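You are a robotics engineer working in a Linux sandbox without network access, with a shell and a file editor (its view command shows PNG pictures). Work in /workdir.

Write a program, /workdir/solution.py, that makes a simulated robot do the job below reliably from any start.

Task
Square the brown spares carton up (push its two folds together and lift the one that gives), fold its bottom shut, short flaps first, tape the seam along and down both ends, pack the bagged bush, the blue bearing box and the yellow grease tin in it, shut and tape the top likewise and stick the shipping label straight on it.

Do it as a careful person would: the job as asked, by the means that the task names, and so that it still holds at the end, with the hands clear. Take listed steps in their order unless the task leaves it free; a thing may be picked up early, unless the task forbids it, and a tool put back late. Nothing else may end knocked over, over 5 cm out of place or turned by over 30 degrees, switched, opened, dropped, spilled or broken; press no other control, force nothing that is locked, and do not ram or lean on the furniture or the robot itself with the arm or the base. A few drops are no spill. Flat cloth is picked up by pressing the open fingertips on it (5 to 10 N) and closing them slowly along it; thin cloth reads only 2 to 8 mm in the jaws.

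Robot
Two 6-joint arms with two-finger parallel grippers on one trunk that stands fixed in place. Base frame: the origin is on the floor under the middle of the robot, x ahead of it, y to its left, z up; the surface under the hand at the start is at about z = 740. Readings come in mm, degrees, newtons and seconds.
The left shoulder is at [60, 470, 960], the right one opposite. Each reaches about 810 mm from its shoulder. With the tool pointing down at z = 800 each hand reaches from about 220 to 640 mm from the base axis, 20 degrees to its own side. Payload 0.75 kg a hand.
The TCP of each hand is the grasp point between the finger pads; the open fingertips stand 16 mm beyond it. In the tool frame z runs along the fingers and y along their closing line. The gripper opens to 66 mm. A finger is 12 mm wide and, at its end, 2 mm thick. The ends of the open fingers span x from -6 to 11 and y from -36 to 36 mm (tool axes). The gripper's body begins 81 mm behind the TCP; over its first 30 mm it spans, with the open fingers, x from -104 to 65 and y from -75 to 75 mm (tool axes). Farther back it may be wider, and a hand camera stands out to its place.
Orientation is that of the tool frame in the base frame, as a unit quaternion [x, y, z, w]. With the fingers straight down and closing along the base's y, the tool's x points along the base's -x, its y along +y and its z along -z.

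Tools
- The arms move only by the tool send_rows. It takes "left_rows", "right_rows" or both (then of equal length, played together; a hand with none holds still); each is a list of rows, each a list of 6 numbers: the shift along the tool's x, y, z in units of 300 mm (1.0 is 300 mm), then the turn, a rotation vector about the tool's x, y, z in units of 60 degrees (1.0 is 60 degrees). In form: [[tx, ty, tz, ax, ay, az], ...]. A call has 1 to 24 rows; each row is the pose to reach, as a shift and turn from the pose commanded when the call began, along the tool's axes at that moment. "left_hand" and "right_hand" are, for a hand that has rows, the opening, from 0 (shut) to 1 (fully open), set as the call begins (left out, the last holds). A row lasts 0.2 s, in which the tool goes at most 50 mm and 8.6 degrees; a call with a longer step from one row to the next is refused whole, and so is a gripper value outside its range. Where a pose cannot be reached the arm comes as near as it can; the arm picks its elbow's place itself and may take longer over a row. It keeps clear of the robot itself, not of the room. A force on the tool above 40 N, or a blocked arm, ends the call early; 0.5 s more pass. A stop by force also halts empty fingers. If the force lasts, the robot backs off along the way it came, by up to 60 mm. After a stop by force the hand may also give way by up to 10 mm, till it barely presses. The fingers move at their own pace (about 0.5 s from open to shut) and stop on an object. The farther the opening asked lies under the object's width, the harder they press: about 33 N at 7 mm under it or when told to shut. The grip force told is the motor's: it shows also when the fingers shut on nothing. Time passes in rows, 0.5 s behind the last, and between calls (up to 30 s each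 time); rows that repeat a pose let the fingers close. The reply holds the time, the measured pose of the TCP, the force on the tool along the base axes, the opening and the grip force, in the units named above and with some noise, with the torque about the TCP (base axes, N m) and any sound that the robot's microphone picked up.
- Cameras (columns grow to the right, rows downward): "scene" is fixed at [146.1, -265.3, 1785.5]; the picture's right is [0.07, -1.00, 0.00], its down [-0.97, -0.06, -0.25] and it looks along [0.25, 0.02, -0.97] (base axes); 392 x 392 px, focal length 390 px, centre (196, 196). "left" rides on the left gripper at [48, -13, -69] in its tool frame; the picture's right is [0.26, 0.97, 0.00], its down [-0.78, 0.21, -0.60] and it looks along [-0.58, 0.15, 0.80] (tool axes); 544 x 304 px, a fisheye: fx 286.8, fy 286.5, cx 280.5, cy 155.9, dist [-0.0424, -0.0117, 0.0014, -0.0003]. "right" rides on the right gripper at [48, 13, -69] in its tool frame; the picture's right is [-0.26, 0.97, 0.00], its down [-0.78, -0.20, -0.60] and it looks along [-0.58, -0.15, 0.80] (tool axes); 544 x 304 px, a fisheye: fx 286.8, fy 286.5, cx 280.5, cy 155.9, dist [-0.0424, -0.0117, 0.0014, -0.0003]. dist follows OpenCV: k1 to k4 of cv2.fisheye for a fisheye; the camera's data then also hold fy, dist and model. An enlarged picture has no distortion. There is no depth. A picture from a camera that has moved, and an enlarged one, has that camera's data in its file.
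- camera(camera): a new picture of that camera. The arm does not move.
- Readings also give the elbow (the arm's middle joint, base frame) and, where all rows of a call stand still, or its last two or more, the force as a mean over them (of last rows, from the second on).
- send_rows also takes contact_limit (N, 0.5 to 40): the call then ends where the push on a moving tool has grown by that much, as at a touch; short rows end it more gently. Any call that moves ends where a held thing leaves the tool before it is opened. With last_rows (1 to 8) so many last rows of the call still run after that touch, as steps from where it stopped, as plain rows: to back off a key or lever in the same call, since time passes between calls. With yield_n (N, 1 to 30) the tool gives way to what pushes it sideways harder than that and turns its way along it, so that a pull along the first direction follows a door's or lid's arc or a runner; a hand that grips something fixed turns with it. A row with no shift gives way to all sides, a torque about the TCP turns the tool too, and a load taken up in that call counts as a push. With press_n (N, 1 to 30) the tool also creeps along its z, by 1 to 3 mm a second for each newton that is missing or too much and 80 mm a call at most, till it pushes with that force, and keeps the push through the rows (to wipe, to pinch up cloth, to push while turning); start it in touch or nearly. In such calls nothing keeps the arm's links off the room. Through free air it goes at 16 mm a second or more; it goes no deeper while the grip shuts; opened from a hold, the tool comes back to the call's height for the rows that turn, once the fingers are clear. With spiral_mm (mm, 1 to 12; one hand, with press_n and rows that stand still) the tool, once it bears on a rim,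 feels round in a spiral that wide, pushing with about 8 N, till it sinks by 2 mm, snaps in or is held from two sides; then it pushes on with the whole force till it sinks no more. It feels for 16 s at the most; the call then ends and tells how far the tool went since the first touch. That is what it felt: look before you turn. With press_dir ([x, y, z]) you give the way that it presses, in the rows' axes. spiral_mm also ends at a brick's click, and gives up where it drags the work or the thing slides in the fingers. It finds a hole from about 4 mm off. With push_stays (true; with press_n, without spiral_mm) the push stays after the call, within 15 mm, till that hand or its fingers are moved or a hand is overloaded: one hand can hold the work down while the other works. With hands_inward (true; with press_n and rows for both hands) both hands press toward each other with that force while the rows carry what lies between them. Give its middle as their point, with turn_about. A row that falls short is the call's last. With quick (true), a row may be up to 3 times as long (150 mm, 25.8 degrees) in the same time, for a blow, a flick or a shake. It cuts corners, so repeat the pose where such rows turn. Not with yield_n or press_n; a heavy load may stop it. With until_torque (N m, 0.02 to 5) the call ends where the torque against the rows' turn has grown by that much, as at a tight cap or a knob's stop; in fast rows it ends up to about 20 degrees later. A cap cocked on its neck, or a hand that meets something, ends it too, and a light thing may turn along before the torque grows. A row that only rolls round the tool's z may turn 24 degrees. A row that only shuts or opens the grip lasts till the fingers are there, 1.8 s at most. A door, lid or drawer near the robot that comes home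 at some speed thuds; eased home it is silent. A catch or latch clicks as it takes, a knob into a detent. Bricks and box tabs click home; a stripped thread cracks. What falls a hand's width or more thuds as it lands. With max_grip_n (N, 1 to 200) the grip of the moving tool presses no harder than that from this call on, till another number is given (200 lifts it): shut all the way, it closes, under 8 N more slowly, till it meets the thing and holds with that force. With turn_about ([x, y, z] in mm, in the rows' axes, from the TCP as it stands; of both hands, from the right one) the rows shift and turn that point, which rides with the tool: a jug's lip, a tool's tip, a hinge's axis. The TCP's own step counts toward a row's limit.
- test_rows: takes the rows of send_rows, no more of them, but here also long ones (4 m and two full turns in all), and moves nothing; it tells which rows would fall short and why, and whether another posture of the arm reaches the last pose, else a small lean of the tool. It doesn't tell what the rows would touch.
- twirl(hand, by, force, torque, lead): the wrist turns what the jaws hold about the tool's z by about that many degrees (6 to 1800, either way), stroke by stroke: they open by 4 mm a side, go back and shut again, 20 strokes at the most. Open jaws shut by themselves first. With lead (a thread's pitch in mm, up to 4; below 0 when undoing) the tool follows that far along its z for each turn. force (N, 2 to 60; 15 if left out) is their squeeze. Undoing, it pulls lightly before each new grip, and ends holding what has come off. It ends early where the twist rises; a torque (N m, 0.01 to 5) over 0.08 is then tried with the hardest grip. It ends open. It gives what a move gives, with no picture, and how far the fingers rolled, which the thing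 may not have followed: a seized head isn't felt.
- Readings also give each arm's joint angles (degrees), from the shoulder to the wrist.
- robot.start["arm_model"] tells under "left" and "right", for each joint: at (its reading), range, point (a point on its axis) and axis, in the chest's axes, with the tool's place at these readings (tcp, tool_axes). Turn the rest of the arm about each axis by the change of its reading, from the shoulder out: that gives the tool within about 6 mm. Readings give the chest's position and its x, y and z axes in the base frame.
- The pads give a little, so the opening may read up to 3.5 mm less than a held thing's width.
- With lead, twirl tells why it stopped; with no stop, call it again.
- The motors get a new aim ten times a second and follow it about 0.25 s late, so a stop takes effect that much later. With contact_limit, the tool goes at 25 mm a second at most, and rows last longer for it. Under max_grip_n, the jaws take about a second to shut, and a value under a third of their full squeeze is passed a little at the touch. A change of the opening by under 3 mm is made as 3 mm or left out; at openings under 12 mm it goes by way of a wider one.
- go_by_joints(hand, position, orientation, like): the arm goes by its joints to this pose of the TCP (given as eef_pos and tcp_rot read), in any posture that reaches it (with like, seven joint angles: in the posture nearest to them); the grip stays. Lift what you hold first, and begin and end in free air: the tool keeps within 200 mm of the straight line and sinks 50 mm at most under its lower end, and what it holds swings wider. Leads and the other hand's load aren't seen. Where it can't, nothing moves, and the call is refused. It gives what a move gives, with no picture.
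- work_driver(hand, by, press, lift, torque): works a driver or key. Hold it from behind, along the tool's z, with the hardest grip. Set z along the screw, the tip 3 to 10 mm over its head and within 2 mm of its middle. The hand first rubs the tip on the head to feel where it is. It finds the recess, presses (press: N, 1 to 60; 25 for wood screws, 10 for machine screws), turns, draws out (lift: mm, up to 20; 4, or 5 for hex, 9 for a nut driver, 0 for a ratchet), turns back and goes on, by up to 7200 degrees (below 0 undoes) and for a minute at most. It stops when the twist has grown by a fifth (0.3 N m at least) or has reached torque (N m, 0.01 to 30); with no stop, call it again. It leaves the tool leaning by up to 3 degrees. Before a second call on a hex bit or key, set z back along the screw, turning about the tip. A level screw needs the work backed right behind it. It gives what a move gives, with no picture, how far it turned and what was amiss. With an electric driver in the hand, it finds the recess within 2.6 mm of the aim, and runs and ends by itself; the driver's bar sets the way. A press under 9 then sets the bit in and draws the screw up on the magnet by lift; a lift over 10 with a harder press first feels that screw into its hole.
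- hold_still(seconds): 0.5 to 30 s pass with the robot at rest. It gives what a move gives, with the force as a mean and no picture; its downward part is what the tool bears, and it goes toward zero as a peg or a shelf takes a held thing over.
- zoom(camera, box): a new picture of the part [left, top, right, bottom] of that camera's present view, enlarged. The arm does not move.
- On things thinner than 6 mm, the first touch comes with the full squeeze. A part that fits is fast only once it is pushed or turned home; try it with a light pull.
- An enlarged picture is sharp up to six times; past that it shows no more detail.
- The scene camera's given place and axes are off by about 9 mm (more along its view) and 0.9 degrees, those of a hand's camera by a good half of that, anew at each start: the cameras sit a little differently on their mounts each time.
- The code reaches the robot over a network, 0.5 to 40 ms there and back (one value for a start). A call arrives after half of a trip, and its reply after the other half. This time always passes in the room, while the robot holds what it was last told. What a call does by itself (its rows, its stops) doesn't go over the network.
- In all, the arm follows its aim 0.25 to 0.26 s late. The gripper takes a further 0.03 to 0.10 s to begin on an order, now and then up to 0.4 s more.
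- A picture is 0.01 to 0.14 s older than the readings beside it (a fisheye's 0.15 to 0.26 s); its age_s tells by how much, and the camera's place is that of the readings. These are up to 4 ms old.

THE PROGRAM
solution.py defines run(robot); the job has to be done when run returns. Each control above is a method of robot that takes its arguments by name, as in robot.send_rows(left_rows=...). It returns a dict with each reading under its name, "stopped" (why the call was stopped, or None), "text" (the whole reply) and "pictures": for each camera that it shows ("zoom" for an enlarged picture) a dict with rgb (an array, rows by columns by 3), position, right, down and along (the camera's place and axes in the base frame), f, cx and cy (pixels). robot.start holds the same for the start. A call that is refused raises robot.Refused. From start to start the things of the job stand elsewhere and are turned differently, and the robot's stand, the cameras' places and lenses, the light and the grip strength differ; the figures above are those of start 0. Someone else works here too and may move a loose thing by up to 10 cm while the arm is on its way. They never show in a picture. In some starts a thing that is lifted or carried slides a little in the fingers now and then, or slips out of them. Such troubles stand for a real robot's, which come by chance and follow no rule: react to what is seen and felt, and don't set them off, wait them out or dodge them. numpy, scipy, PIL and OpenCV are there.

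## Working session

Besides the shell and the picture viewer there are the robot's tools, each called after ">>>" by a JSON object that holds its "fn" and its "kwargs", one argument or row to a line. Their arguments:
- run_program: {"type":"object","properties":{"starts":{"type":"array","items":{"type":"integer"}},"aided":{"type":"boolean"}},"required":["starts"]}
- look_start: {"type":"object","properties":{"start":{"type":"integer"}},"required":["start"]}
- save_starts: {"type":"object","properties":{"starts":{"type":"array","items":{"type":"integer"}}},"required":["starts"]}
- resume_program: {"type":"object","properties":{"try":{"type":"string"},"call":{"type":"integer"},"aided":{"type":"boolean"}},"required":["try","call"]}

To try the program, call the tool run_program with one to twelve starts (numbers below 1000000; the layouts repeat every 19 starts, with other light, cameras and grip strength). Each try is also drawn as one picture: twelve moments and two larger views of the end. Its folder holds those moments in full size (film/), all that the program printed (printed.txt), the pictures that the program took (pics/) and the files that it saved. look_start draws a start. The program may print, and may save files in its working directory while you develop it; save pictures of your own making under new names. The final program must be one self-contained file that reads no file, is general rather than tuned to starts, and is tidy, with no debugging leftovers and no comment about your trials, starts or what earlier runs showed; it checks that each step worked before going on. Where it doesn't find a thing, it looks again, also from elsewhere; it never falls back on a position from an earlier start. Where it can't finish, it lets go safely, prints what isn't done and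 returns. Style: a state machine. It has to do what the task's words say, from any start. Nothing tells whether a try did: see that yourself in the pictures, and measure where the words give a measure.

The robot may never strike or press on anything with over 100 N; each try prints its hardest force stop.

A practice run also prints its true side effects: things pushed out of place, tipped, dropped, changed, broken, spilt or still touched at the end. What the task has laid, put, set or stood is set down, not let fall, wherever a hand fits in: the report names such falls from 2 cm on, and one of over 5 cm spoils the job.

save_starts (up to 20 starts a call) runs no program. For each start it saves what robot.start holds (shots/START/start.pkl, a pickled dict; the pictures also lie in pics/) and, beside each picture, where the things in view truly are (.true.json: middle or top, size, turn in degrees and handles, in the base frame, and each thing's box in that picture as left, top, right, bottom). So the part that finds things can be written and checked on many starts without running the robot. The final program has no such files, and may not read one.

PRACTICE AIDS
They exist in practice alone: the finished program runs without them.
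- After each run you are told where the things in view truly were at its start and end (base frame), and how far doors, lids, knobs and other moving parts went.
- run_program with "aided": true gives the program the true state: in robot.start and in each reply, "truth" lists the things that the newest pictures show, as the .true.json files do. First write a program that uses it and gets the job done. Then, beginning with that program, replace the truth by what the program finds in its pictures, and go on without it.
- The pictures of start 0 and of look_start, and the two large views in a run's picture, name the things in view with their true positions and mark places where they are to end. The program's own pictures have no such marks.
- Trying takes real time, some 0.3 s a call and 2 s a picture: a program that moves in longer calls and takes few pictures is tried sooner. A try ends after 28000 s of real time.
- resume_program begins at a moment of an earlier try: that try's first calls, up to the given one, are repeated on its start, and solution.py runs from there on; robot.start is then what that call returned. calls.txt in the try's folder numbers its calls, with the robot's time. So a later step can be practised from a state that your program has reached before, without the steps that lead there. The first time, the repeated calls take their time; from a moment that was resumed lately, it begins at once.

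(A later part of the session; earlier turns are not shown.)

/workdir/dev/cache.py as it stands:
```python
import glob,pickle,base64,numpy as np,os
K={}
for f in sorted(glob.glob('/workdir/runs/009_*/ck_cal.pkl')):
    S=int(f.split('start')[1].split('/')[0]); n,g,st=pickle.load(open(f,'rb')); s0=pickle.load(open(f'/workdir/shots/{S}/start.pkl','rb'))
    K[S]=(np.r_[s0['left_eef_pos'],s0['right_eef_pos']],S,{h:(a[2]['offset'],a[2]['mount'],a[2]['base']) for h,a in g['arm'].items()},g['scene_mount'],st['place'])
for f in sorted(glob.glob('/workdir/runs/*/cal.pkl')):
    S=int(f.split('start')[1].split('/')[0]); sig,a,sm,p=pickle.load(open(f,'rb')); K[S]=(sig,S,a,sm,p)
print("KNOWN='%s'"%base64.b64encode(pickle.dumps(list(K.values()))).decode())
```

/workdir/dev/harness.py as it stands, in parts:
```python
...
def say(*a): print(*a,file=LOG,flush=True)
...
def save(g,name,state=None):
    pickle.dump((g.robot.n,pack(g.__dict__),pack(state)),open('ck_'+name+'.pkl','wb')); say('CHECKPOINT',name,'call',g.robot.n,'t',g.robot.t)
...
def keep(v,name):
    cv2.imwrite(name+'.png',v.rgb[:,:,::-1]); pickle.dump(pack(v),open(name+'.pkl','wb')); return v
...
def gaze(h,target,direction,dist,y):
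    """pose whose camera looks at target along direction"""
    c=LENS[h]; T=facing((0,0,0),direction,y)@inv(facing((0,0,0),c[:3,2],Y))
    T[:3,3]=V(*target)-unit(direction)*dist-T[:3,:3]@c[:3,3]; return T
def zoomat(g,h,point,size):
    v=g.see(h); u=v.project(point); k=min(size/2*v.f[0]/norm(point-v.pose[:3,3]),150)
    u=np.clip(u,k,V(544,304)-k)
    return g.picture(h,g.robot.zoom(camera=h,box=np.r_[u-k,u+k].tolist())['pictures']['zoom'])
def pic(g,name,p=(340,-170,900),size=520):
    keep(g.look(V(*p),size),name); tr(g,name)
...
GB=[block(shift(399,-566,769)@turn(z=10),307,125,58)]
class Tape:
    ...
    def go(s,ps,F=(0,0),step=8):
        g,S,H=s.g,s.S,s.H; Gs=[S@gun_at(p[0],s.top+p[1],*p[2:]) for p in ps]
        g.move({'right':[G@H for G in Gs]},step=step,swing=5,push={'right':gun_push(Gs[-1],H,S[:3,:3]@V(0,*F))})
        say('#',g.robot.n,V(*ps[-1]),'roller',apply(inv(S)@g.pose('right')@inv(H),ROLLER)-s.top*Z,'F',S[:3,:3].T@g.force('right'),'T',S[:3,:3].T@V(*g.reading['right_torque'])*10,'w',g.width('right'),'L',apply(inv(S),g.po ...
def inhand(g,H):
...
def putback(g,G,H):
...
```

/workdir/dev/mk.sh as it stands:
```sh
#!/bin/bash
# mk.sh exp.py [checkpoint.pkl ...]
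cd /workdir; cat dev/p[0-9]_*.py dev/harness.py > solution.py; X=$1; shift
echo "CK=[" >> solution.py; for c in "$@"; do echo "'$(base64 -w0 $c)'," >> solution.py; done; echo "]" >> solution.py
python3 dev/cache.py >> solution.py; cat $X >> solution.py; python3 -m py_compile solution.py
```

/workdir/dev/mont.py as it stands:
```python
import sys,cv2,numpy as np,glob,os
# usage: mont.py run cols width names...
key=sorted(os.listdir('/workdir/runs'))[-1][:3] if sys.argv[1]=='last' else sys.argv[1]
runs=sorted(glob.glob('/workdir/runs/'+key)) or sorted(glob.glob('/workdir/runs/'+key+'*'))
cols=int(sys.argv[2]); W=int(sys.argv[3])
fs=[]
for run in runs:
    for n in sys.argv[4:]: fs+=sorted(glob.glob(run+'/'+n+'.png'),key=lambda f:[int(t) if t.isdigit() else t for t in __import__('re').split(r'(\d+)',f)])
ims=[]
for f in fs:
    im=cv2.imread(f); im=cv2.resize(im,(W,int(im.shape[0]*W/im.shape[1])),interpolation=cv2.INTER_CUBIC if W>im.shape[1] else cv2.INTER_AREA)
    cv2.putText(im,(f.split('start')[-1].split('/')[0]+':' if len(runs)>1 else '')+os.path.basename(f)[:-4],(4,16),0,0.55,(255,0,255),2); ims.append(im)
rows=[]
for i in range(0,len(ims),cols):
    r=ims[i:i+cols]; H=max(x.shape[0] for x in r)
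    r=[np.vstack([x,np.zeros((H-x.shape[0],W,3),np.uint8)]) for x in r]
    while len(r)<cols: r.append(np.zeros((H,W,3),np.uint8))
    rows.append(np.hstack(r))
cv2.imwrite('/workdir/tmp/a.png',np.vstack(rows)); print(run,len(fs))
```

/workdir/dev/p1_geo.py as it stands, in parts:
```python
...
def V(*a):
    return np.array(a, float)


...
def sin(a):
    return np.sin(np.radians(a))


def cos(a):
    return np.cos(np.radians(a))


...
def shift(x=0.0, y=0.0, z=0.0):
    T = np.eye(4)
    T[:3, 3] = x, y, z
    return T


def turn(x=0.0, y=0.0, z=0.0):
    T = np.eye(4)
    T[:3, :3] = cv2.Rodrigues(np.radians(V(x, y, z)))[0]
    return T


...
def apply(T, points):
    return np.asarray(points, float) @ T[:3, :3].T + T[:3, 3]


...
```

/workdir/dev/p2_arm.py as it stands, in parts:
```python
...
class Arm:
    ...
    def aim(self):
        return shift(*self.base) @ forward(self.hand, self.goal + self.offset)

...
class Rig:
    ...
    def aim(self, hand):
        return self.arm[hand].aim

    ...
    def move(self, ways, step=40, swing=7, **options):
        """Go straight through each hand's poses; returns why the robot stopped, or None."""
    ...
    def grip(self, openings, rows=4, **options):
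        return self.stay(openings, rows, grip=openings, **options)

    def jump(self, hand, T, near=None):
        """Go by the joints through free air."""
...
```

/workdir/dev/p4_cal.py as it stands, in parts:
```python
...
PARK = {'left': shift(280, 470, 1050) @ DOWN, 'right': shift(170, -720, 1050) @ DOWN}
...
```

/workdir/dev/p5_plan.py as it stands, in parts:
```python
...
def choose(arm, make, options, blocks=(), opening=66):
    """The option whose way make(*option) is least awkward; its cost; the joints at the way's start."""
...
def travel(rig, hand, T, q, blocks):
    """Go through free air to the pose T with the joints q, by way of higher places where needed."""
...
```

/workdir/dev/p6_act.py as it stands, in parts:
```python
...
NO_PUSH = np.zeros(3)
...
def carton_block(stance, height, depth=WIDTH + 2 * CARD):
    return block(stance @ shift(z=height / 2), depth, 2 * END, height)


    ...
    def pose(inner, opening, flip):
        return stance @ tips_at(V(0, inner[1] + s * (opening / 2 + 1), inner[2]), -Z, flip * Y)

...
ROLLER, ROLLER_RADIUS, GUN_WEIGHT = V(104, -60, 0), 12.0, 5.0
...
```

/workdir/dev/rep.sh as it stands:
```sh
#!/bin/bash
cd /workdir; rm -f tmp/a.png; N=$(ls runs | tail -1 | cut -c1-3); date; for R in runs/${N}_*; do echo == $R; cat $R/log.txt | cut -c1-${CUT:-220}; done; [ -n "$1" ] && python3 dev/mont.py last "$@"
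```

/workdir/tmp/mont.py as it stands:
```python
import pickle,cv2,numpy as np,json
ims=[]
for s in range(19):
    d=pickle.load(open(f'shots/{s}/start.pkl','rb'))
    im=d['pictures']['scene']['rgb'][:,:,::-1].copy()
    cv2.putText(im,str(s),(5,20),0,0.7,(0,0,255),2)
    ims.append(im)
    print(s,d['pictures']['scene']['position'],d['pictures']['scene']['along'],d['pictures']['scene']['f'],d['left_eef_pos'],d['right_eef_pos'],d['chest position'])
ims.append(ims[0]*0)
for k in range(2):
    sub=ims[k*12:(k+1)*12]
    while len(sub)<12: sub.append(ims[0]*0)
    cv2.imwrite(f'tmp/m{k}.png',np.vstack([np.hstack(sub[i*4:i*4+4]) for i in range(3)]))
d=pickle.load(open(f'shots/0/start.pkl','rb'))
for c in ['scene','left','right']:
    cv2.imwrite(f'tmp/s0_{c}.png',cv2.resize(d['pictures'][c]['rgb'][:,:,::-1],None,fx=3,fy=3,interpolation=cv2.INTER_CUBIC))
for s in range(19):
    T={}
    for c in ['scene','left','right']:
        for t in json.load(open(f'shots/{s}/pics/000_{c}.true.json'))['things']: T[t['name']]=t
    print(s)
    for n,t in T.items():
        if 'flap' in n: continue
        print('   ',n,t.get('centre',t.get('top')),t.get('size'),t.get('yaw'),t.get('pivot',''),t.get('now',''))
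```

```bash
cd /workdir && CUT=112 dev/rep.sh 4 480 '?l' 'w' v top
```

```text
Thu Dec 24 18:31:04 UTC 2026
== runs/048_start13
resumed 0.3
# 104 [-160.  -62.    5.] roller [   1.4 -161.8  -59.9] F [ 0.1  0.1 -2.8] T [0.9 0.2 0.6] w 21.8 L [  1.  98. 2
# 105 [-141.  -62.    5.] roller [   1.1 -142.5  -58.7] F [ 3.7 -0.8 -3.1] T [1.4 0.2 0.3] w 21.8 L [  1.  98. 2
      z -59 felt 0.0
# 106 [-135.7  -62.     5. ] roller [   1.3 -132.8  -58.8] F [ 2.6 -1.  -3.2] T [-0.1  0.3  0.3] w 21.8 L [  1. 
      z -59 felt 0.8
# 107 [-135.7  -54.     5. ] roller [   1.6 -132.8  -51.1] F [ 0.5 -1.1 -6.4] T [-2.1 -1.3 -0.2] w 21.8 L [  1. 
      z -51 felt 1.7
# 108 [-135.7  -46.     5. ] roller [   2.4 -132.4  -42.6] F [ 0.5 -1.6 -6.3] T [-3.7 -0.7 -0.4] w 21.8 L [  1. 
      z -43 felt 2.6
# 109 [-135.7  -38.     5. ] roller [   0.3 -131.5  -36.6] F [ 1.3 -2.7 -5.8] T [-4.8 -0.5 -0.4] w 21.8 L [  1. 
      z -37 felt 3.1
# 110 [-135.7  -30.     5. ] roller [   1.1 -131.2  -27.3] F [ 0.9 -2.5 -5.8] T [-2.5 -1.  -0.3] w 21.8 L [  1. 
      z -27 felt 1.9
# 111 [-135.7  -22.     5. ] roller [   0.3 -130.6  -21.1] F [ 1.4 -2.9 -6.3] T [-6.1 -1.  -0.3] w 21.8 L [  1. 
      z -21 felt 3.9
# 112 [-135.7  -14.     5. ] roller [   1.3 -130.6  -12.6] F [ 0.8 -3.1 -5.9] T [-4.9 -0.9 -0.5] w 21.8 L [  1. 
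      z -13 felt 3.2
# 113 [-135.7   -6.     5. ] roller [   2.  -129.5   -2.9] F [ 1.  -3.  -5.5] T [-5.7 -1.  -0.5] w 21.8 L [  1. 
      z -3 felt 3.7
# 114 [-135.7    3.     5. ] roller [   3.1 -120.8    9. ] F [ 0.5 -2.1 -4.4] T [-1.3 -0.8 -0.2] w 21.8 L [  1. 
# 115 [-108.8   19.    10. ] roller [   0.7 -109.5   22.8] F [ 1.4 -0.2 -5.2] T [ 1.6 -1.2  0.1] w 21.8 L [  1. 
# 116 [-108.8   14.    10. ] roller [  -4.6 -109.8   11.1] F [ 0.7 -0.3 -2.4] T [ 0.9 -1.2  0.5] w 21.8 L [  1. 
# 117 [10.  11.1 18. ] roller [-0.5  2.5  9.2] F [-1.2 -2.1  2.6] T [-1.8  1.   0.7] w 21.8 L [  0.  97. 205.] [
CHECKPOINT corner call 121 t 175.2
# 122 [105.   11.1  50. ] roller [ -2.  101.1   7.7] F [-2.8 -3.5  0.6] T [-4.3  1.1  0.3] w 21.8 L [ 67.  96. 2
# 123 [123.   11.1  57. ] roller [ -0.8 121.9   8.1] F [-1.3 -3.4 -0.2] T [-2.9 -0.3  1.3] w 21.8 L [ 67.  96. 2
# 124 [135.7  -4.9  62. ] roller [  2.7 121.    7.5] F [-2.5 -2.7 -0.8] T [-1.3  0.1  0.8] w 21.8 L [ 67.  95. 2
# 125 [135.7 -10.   62. ] roller [  2.5 115.9   7.9] F [0.6 1.3 1.6] T [-3.3 -0.6  0.1] w 21.8 L [ 67.  95. 204.
      z 8 felt 5.4
# 126 [135.7 -20.   62. ] roller [  3.2 112.2   5.9] F [-0.6  1.2  3.2] T [-6.6 -0.3 -1.1] w 22.1 L [ 67.  95. 2
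      z 6 felt 8.2
# 127 [135.7 -29.   62. ] roller [  3.5 111.2   0.4] F [0.7 0.5 4.4] T [-7.6 -0.3 -1. ] w 22.4 L [ 67.  95. 204.
      z 0 felt 9.0
# 128 [135.7 -38.   62. ] roller [  4.5 112.7  -8.5] F [0.1 1.5 2.5] T [-7.8 -0.1 -0.7] w 23.2 L [ 67.  95. 204.
      z -8 felt 9.5
# 129 [135.7 -47.   62. ] roller [  5.1 112.6 -12.7] F [0.1 3.  7.1] T [-14.5  -0.4  -1.5] w 23.8 L [ 67.  95. 2
      z -13 felt 15.2
# 130 [135.7 -56.   62. ] roller [  6.  112.9 -15.6] F [-0.   0.9  8.6] T [-16.2  -0.6  -1.2] w 24.1 L [ 67.  95
      z -16 felt 16.7
# 131 [135.7 -65.   62. ] roller [  5.6 113.6 -19.7] F [-0.1  1.5  8.9] T [-17.3  -0.9  -0.5] w 24.6 L [ 67.  96
      z -20 felt 17.8
   INHAND scene mid [-0.2  9.3 -6.2] handle [ 4.9 -7.1 -4.6] roller~ [-8.  34.  -8.6] w 24.6 28.1 q [ 93.  44.  
CHECKPOINT wall call 132 t 194.7
# 133 [150. -62.  55.] roller [  6.6 122.7 -19.6] F [-0.1 -1.3  7.3] T [-19.1  -1.5   0.8] w 24.9 L [ 67.  96. 2
# 134 [160. -55.  25.] roller [ 14.1 137.9 -13.5] F [ 0.2  2.7 14.9] T [-17.   -0.8  -1.8] w 26.0 L [ 69.  96. 2
# 136 [165. -45.  10.] roller [ 18.7 140.1  -2.8] F [ 1.   0.3 17.8] T [-14.7   0.7  -0.2] w 26.0 L [ 70.  96. 2
# 138 [175.  20.  10.] roller [  0.8 173.8  30.6] F [-2.  -2.  -5.1] T [ 1.2 -0.6  0.4] w 22.1 L [ 68.  96. 204.
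# 140 [ 0. 80. 10.] roller [ 2.9 -1.4 83.6] F [ 3.7  2.1 -2.8] T [ 0.8  0.6 -0.6] w 22.1 L [ 68.  96. 204.] [-0.
   INHAND scene mid [ 6.8 -2.8 -9.4] handle [ 8.8 -2.7  9.1] roller~ [  3.8  -3.1 -37.2] w 22.1 28.0 q [-35.  14
#147 down r p [ 371 -589  761] e [ 2.1 -0.1  2.8] [ 0.1 -0.7  0.2] F [-8  2 19] w 21.8 q [-36  23 144 115  27  2
   TRUTH back carton@[ 284 -216  876] y-59.0 t90 bbf=90 btf=4 bw=92 fbf=90 lbf=90 ltf=-0 lw=88 rbf=90 rw=88 red 
CHOSE right [210.  40.] 8 [   7.   -9.  116.    9.   58. -101.]
CHOSE left [30.  0.] 3 [68. 15. 86.  4. 65.  0.]
   TRUTH top carton@[ 282 -217  876] y-59.0 t90 red tape gun@[ 406 -568  769] y10.0 t0
CHECKPOINT taped call 161 t 242.5
/workdir/runs/048_start13 7
```

View /workdir/tmp/a.png

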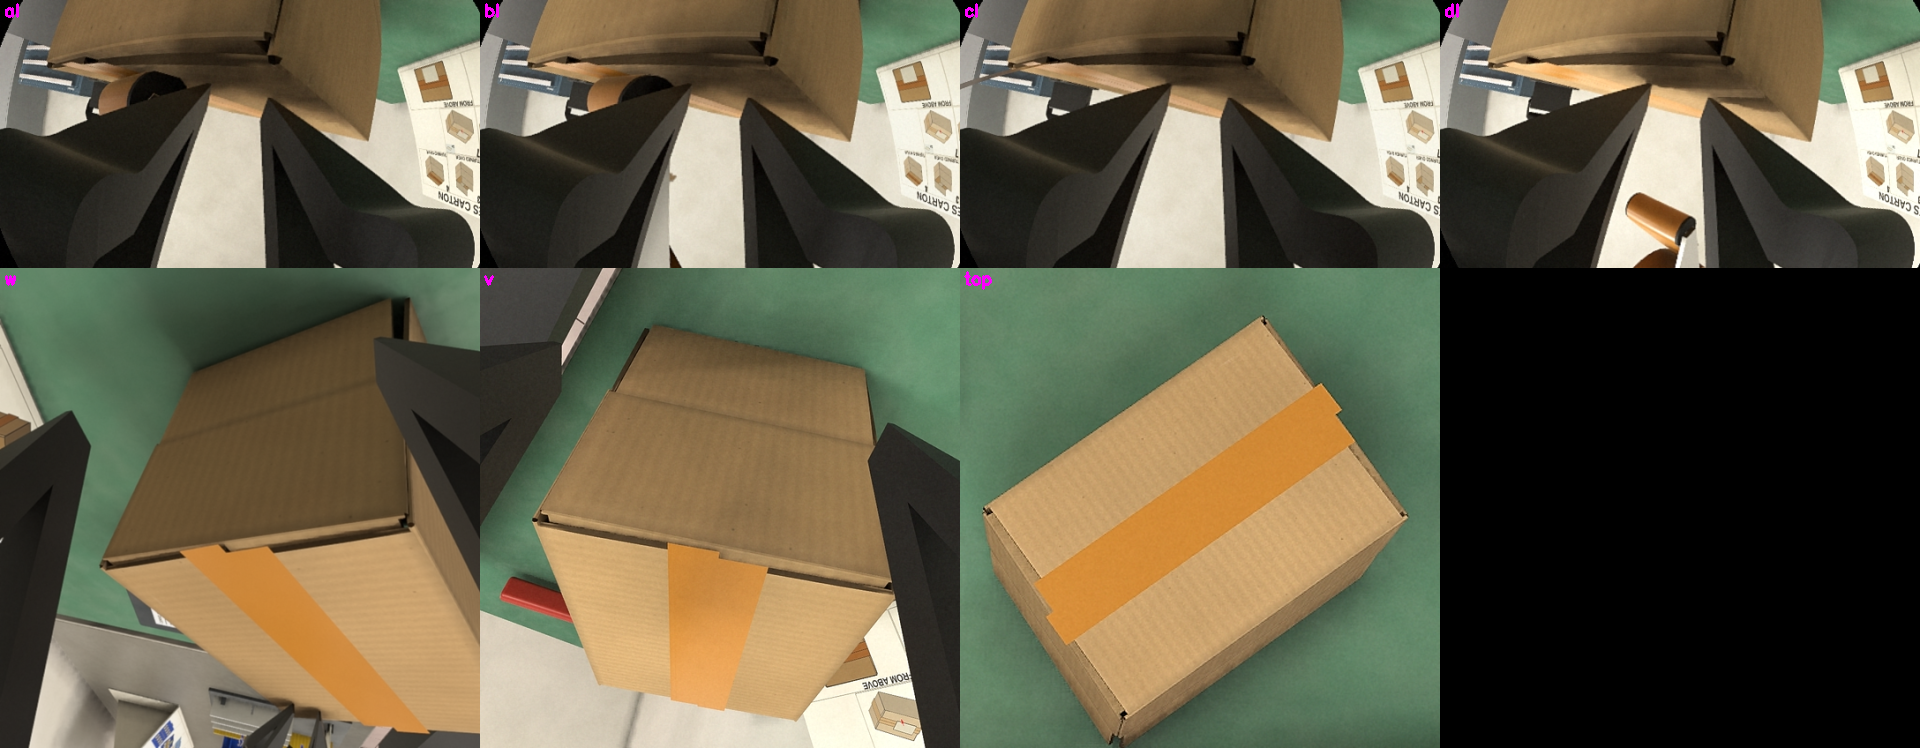

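```bash
cd /workdir && cat > dev/e21.py <<'EOF'
def main(g,st):
    S,G,H=st['S'],st['G'],st['H']; top=191.3; t=Tape(g,S,top,H); dy,dz=st['dy'],st['dz']
    def roller(): return apply(inv(S)@g.pose('right')@inv(H),ROLLER)-top*Z
    def felt(L): 
        T=g.pose('right')[:3,2]@V(*g.reading['right_torque'])/0.82; f=abs(T-0.28*sin(L)-0.09*cos(L))/(0.176*cos(L)+0.033*sin(L))
        say('      z %.0f felt %.1f'%(roller()[2],f)); return f
    def see(n): keep(g.see('left'),n+'l'); pic(g,n+'s',(290,-70,900),260)
    L=62
    t.go([(60,12+dz,30),(105,12+dz,50)],(0,-7)); t.go([(128+dy,12+dz,57)],(0,-6),step=4)
    t.go([(142+dy,8,L),(142+dy,-14,L)],(0,0),step=4); felt(L)
    push=5
    for _ in range(4):
        t.go([(135.7+dy,-14,L)]*2,(-push,0),step=3); f=felt(L)
        if f>4.8: break
        push+=np.clip(5.3-f,0.7,2.5)
    for z in (-35,-62):
        t.go([(135.7+dy,z,L)],(-push,0),step=4); felt(L)
    inhand(g,H); save(g,'wall',dict(S=S,G=G,H=H,dy=dy,dz=dz))
    t.go([(138+dy,-60,37),(142+dy,-55,22)],(-3,0),step=4); t.go([(160,-55,45),(175,-55,55)],(0,0),step=5); see('a')
    t.go([(165,-20,45)],(0,0),step=5); see('b')
    t.go([(165,10,40)],(0,0),step=5); see('c')
    t.go([(165,50,30)],(0,0),step=5); see('d')
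    putback(g,G,H)
    g.move({'left':shift(*S[:3,:3]@V(0,60,60))@g.aim('left')},push={'left':NO_PUSH})
    tgt=apply(S,V(0,124,top-30))
    def make(a,e): return [gaze('left',tgt,S[:3,:3]@V(sin(e),-cos(e),-0.7),230,V(cos(a),sin(a),0))@turn(y=8)]
    o,_,q=choose(g.arm['left'],make,[(a,e) for a in (0,30,180,210) for e in (0,-20,-40)],B+GB); travel(g,'left',make(*o)[0],q,B+GB+[carton_block(S,top)]); g.grip({'left':66},2)
    keep(zoomat(g,'left',tgt,200),'v'); g.jump('left',PARK['left']); g.jump('right',PARK['right']); pic(g,'top',S[:3,3]+190*Z,330); save(g,'taped',dict(S=S,G=G,H=H))
EOF
dev/mk.sh dev/e21.py runs/048_start13/ck_corner.pkl
```

```text
(no output)
```

>>> {"fn": "resume_program", "kwargs": {
  "try": "048_start13",
  "call": 121,
  "aided": true
}}

```text
start 13: the program ran to its end; ended at 250 s after 45 calls; force stops 0; side effects: none; picture: runs/049_start13/film.png
truly, at the start (base frame, mm): brown spares carton middle [370.0, -145.0, 742.0], turned -90.0 degrees; bagged bush middle [369.0, 117.0, 760.0], turned 138.0 degrees; brown spares carton inside top [325.0, -145.0, 828.0], turned -90.0 degrees; blue bearing box middle [284.0, 238.0, 751.0], turned -159.0 degrees; yellow grease tin middle [261.0, 49.0, 755.0], turned -103.0 degrees; shipping label middle [500.0, 80.0, 815.0], turned -90.0 degrees; label feeder middle [526.0, 80.0, 777.0], turned -90.0 degrees; brown spares carton left bottom flap middle [280.0, -110.0, 749.0], turned to 0.0 degrees (shut 90.0, open 0.0); brown spares carton left wall middle [370.0, -110.0, 749.0], turned to 2.0 degrees (shut 90.0, open 0.0); brown spares carton front bottom flap middle [276.0, -145.0, 742.0], turned to 0.0 degrees (shut 90.0, open 0.0); brown spares carton left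 top flap middle [460.0, -110.0, 749.0], turned to 0.0 degrees (shut 90.0, open 0.0); brown spares carton back bottom flap middle [276.0, -315.0, 752.0], turned to 0.0 degrees (shut 90.0, open 0.0); brown spares carton back wall middle [370.0, -315.0, 752.0], turned to 178.0 degrees (shut 90.0, open 0.0); brown spares carton front top flap middle [464.0, -145.0, 742.0], turned to 0.0 degrees (shut 90.0, open 0.0); brown spares carton back top flap middle [464.0, -315.0, 752.0], turned to 0.0 degrees (shut 90.0, open 0.0)
truly, at the end (base frame, mm): brown spares carton middle [276.0, -221.0, 876.0], turned -58.0 degrees; bagged bush middle [369.0, 117.0, 760.0], turned 138.0 degrees; brown spares carton inside top [350.0, -175.0, 921.0], turned -58.0 degrees; blue bearing box middle [284.0, 238.0, 751.0], turned -159.0 degrees; yellow grease tin middle [261.0, 49.0, 755.0], turned -103.0 degrees; shipping label middle [500.0, 80.0, 815.0], turned -90.0 degrees
truly, parts that move: brown spares carton left bottom flap turns from 90 (shut) to 0 (open) degrees: 0 at the start, 0 to 90 on the way, 90 at the end; brown spares carton left wall turns from 90 (shut) to 0 (open) degrees: 2 at the start, 2 to 87.7 on the way, 87.7 at the end; brown spares carton front bottom flap turns from 90 (shut) to 0 (open) degrees: 0 at the start, 0 to 90.3 on the way, 53.3 at the end; brown spares carton left top flap turns from 90 (shut) to 0 (open) degrees: 0 at the start, 0 to 0 on the way, -0 at the end; brown spares carton back bottom flap turns from 90 (shut) to 0 (open) degrees: 0 at the start, 0 to 90.3 on the way, 53.4 at the end; brown spares carton back wall turns from 90 (shut) to 0 (open) degrees: 178 at the start, 92.3 to 178 on the way, 92.3 at the end; brown spares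 carton front top flap turns from 90 (shut) to 0 (open) degrees: 0 at the start, 0 to 2.2 on the way, 1.8 at the end; brown spares carton back top flap turns from 90 (shut) to 0 (open) degrees: 0 at the start, -1.1 to 0 on the way, -1.1 at the end
```

```bash
cd /workdir && CUT=112 dev/rep.sh 5 380 '?s' v '?l' | grep -v TRUTH
```

```text
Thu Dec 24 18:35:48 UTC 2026
== runs/049_start13
resumed 16.6
# 122 [105.   11.1  50. ] roller [ -5.5 105.6   1.2] F [-2.2 -3.  -0.3] T [0.2 0.1 0.4] w 0.0 L [ 73.  92. 216.]
# 123 [134.2  11.1  57. ] roller [ -3.9 135.    4.3] F [-2.7 -4.8 -0.6] T [0.6 0.6 0.7] w 0.0 L [ 73.  92. 215.]
# 124 [148.2 -14.   62. ] roller [ -0.5 141.1  -5.2] F [0.5 1.1 1.2] T [ 0.1  0.5 -1. ] w 0.0 L [ 74.  92. 215.]
      z -5 felt 2.5
# 125 [141.9 -14.   62. ] roller [  1.6 122.2  -2.8] F [0.8 5.  0.1] T [-0.   0.4 -0.7] w 0.0 L [ 74.  92. 215.]
      z -3 felt 2.6
# 126 [141.9 -14.   62. ] roller [  4.3 113.2   1.3] F [ 2.3  2.5 -0.6] T [ 0.3  0.7 -0.2] w 0.0 L [ 74.  92. 21
      z 1 felt 2.7
# 127 [141.9 -14.   62. ] roller [  3.5 105.8   5.6] F [ 0.5  0.1 -0.4] T [0.2 0.3 0.8] w 0.0 L [ 74.  92. 215.]
      z 6 felt 2.8
# 128 [141.9 -14.   62. ] roller [ 5.4 97.9  8. ] F [ 3.2  4.4 -1.1] T [0.5 0.1 0. ] w 0.0 L [ 74.  92. 215.] [2
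      z 8 felt 2.2
# 129 [141.9 -35.   62. ] roller [ 6.9 89.8 -9.4] F [1.2 0.1 0.3] T [-0.   0.4 -1. ] w 0.0 L [ 74.  92. 215.] [ 
      z -9 felt 2.6
# 130 [141.9 -62.   62. ] roller [  4.4  87.  -36.1] F [0.6 1.  1.4] T [-0.   0.1 -0.7] w 0.0 L [ 74.  92. 215.]
      z -36 felt 2.5
   INHAND none 0.0
CHECKPOINT wall call 133 t 195.6
# 135 [148.2 -55.   22. ] roller [  3.3 128.6 -46.8] F [1.6 3.4 0.7] T [-0.6 -0.4 -0.8] w 0.0 L [ 75.  92. 215.]
# 137 [175. -55.  55.] roller [  0.9 169.8 -46.9] F [-2.1 -3.5  0. ] T [0.5 0.1 0.7] w 0.0 L [ 75.  92. 214.] [2
# 140 [165. -20.  45.] roller [  0.3 159.1 -12.6] F [2.5 4.5 0.1] T [-0.9 -0.5 -0.6] w 0.0 L [ 75.  92. 214.] [2
# 143 [165.  10.  40.] roller [ -1.3 155.9  15. ] F [ 0.7  1.5 -0.5] T [-0.6  0.2 -0.5] w 0.0 L [ 75.  92. 214.]
# 146 [165.  50.  30.] roller [ -0.5 155.1  53. ] F [ 0.6  1.6 -0.7] T [-0.3  0.2 -0.7] w 0.0 L [ 75.  92. 214.]
   INHAND none 0.0
#156 down r p [ 365 -591  756] e [-3.4 -2.2 -2.4] [-0.   0.3 -0.1] F [-1  1  1] w 0.0 q [-36  23 144 115  26  21
CHOSE left [30.  0.] 3 [68. 15. 86.  4. 65.  0.]
CHECKPOINT taped call 166 t 250.0
/workdir/runs/049_start13 9
```

View /workdir/tmp/a.png

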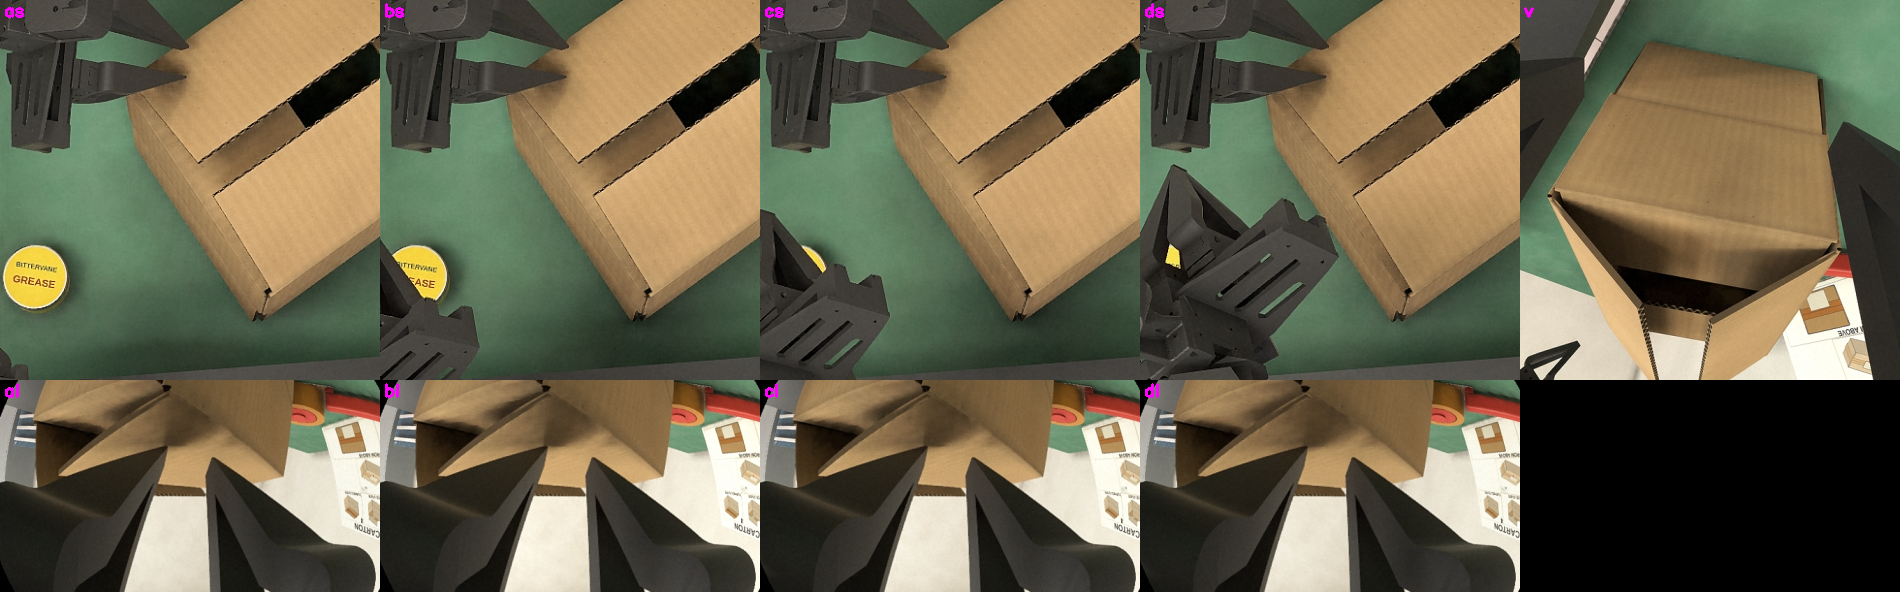

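```bash
cd /workdir && cat runs/049_start13/printed.txt | head; grep -n -i "gun" runs/049_start13/log.txt | cut -c1-250 | head -5; sed -n '84,104p' runs/049_start13/calls.txt | cut -c1-120 | tr '\n' ';'; echo; sed -n '84,104p' runs/048_start13/calls.txt | cut -c1-120| tr '\n' ';'; python3 -c "
import cv2,glob,numpy as np
f=sorted(glob.glob('runs/049_start13/film/*')); cv2.imwrite('tmp/a.png',np.hstack([cv2.imread(f[0]),cv2.imread(f[-1])]))"
```

```text
84 119.6 s send_rows;85 120.8 s send_rows;86 120.8 s zoom;87 124.3 s go_by_joints;88 125.4 s send_rows;89 127.2 s send_rows;90 129.1 s send_rows;91 130.5 s send_rows;92 130.5 s zoom;93 133.9 s send_rows;94 133.9 s zoom;95 139.3 s send_rows;96 142.2 s send_rows;97 142.2 s zoom;98 145.2 s send_rows;99 145.2 s zoom;100 145.2 s camera;101 145.3 s zoom;102 145.3 s zoom;103 146.5 s send_rows;104 148.5 s send_rows;
84 119.6 s send_rows;85 120.8 s send_rows;86 120.8 s zoom;87 124.3 s go_by_joints;88 125.4 s send_rows;89 127.2 s send_rows;90 129.1 s send_rows;91 130.5 s send_rows;92 130.5 s zoom;93 133.9 s send_rows;94 133.9 s zoom;95 139.3 s send_rows;96 142.2 s send_rows;97 142.2 s zoom;98 145.2 s send_rows;99 145.2 s zoom;100 145.2 s camera;101 145.3 s zoom;102 145.3 s zoom;103 146.5 s send_rows;104 148.4 s send_rows;
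```

View /workdir/tmp/a.png

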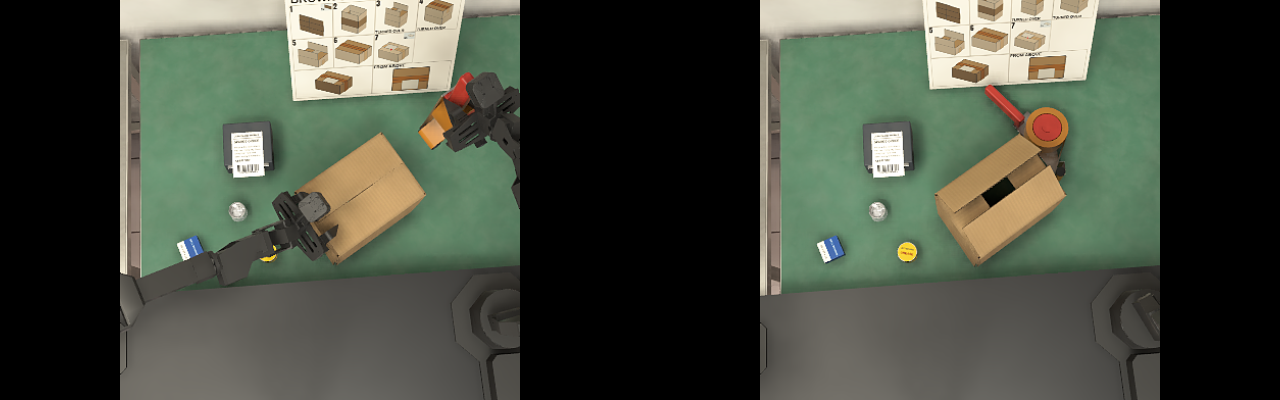

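```bash
cd /workdir && paste <(sed -n '102,122p' runs/048_start13/calls.txt) <(sed -n '102,122p' runs/049_start13/calls.txt) | cut -c1-150; ls runs/049_start13/film runs/048_start13/film | tr '\n' ' '; python3 -c "
import cv2,glob,numpy as np
f=sorted(glob.glob('runs/049_start13/film/*')); cv2.imwrite('tmp/a.png',np.hstack([cv2.imread(x)[:,120:520] for x in f[:4]]))"
```

```text
102 145.3 s zoom	102 145.3 s zoom
103 146.5 s send_rows	103 146.5 s send_rows
104 148.4 s send_rows	104 148.5 s send_rows
105 149.8 s send_rows	105 149.9 s send_rows
106 150.7 s send_rows	106 150.8 s send_rows
107 151.7 s send_rows	107 151.8 s send_rows
108 152.9 s send_rows	108 152.9 s send_rows
109 154.0 s send_rows	109 154.0 s send_rows
110 155.0 s send_rows	110 155.0 s send_rows
111 156.1 s send_rows	111 156.1 s send_rows
112 157.0 s send_rows	112 157.0 s send_rows
113 158.0 s send_rows	113 158.0 s send_rows
114 159.1 s send_rows	114 159.1 s send_rows
115 162.5 s send_rows	115 162.5 s send_rows
116 163.8 s send_rows	116 163.8 s send_rows
117 168.2 s send_rows	117 168.7 s send_rows
118 169.3 s send_rows	118 170.0 s send_rows
119 173.1 s send_rows	119 173.8 s send_rows
120 174.0 s send_rows	120 174.7 s send_rows
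121 175.2 s send_rows	121 176.0 s send_rows
122 180.5 s send_rows	122 181.3 s send_rows
runs/048_start13/film: 00_145s.png 01_154s.png 02_162s.png 03_173s.png 04_183s.png 05_194s.png 06_194s.png 07_205s.png 08_217s.png 09_229s.png 10_243s.png 11_243s.png  runs/049_start13/film: 00_145s.png 01_154s.png 02_162s.png 03_174s.png 04_184s.png 05_196s.png 06_196s.png 07_209s.png 08_223s.png 09_237s.png 10_250s.png 11_250s.png 
```

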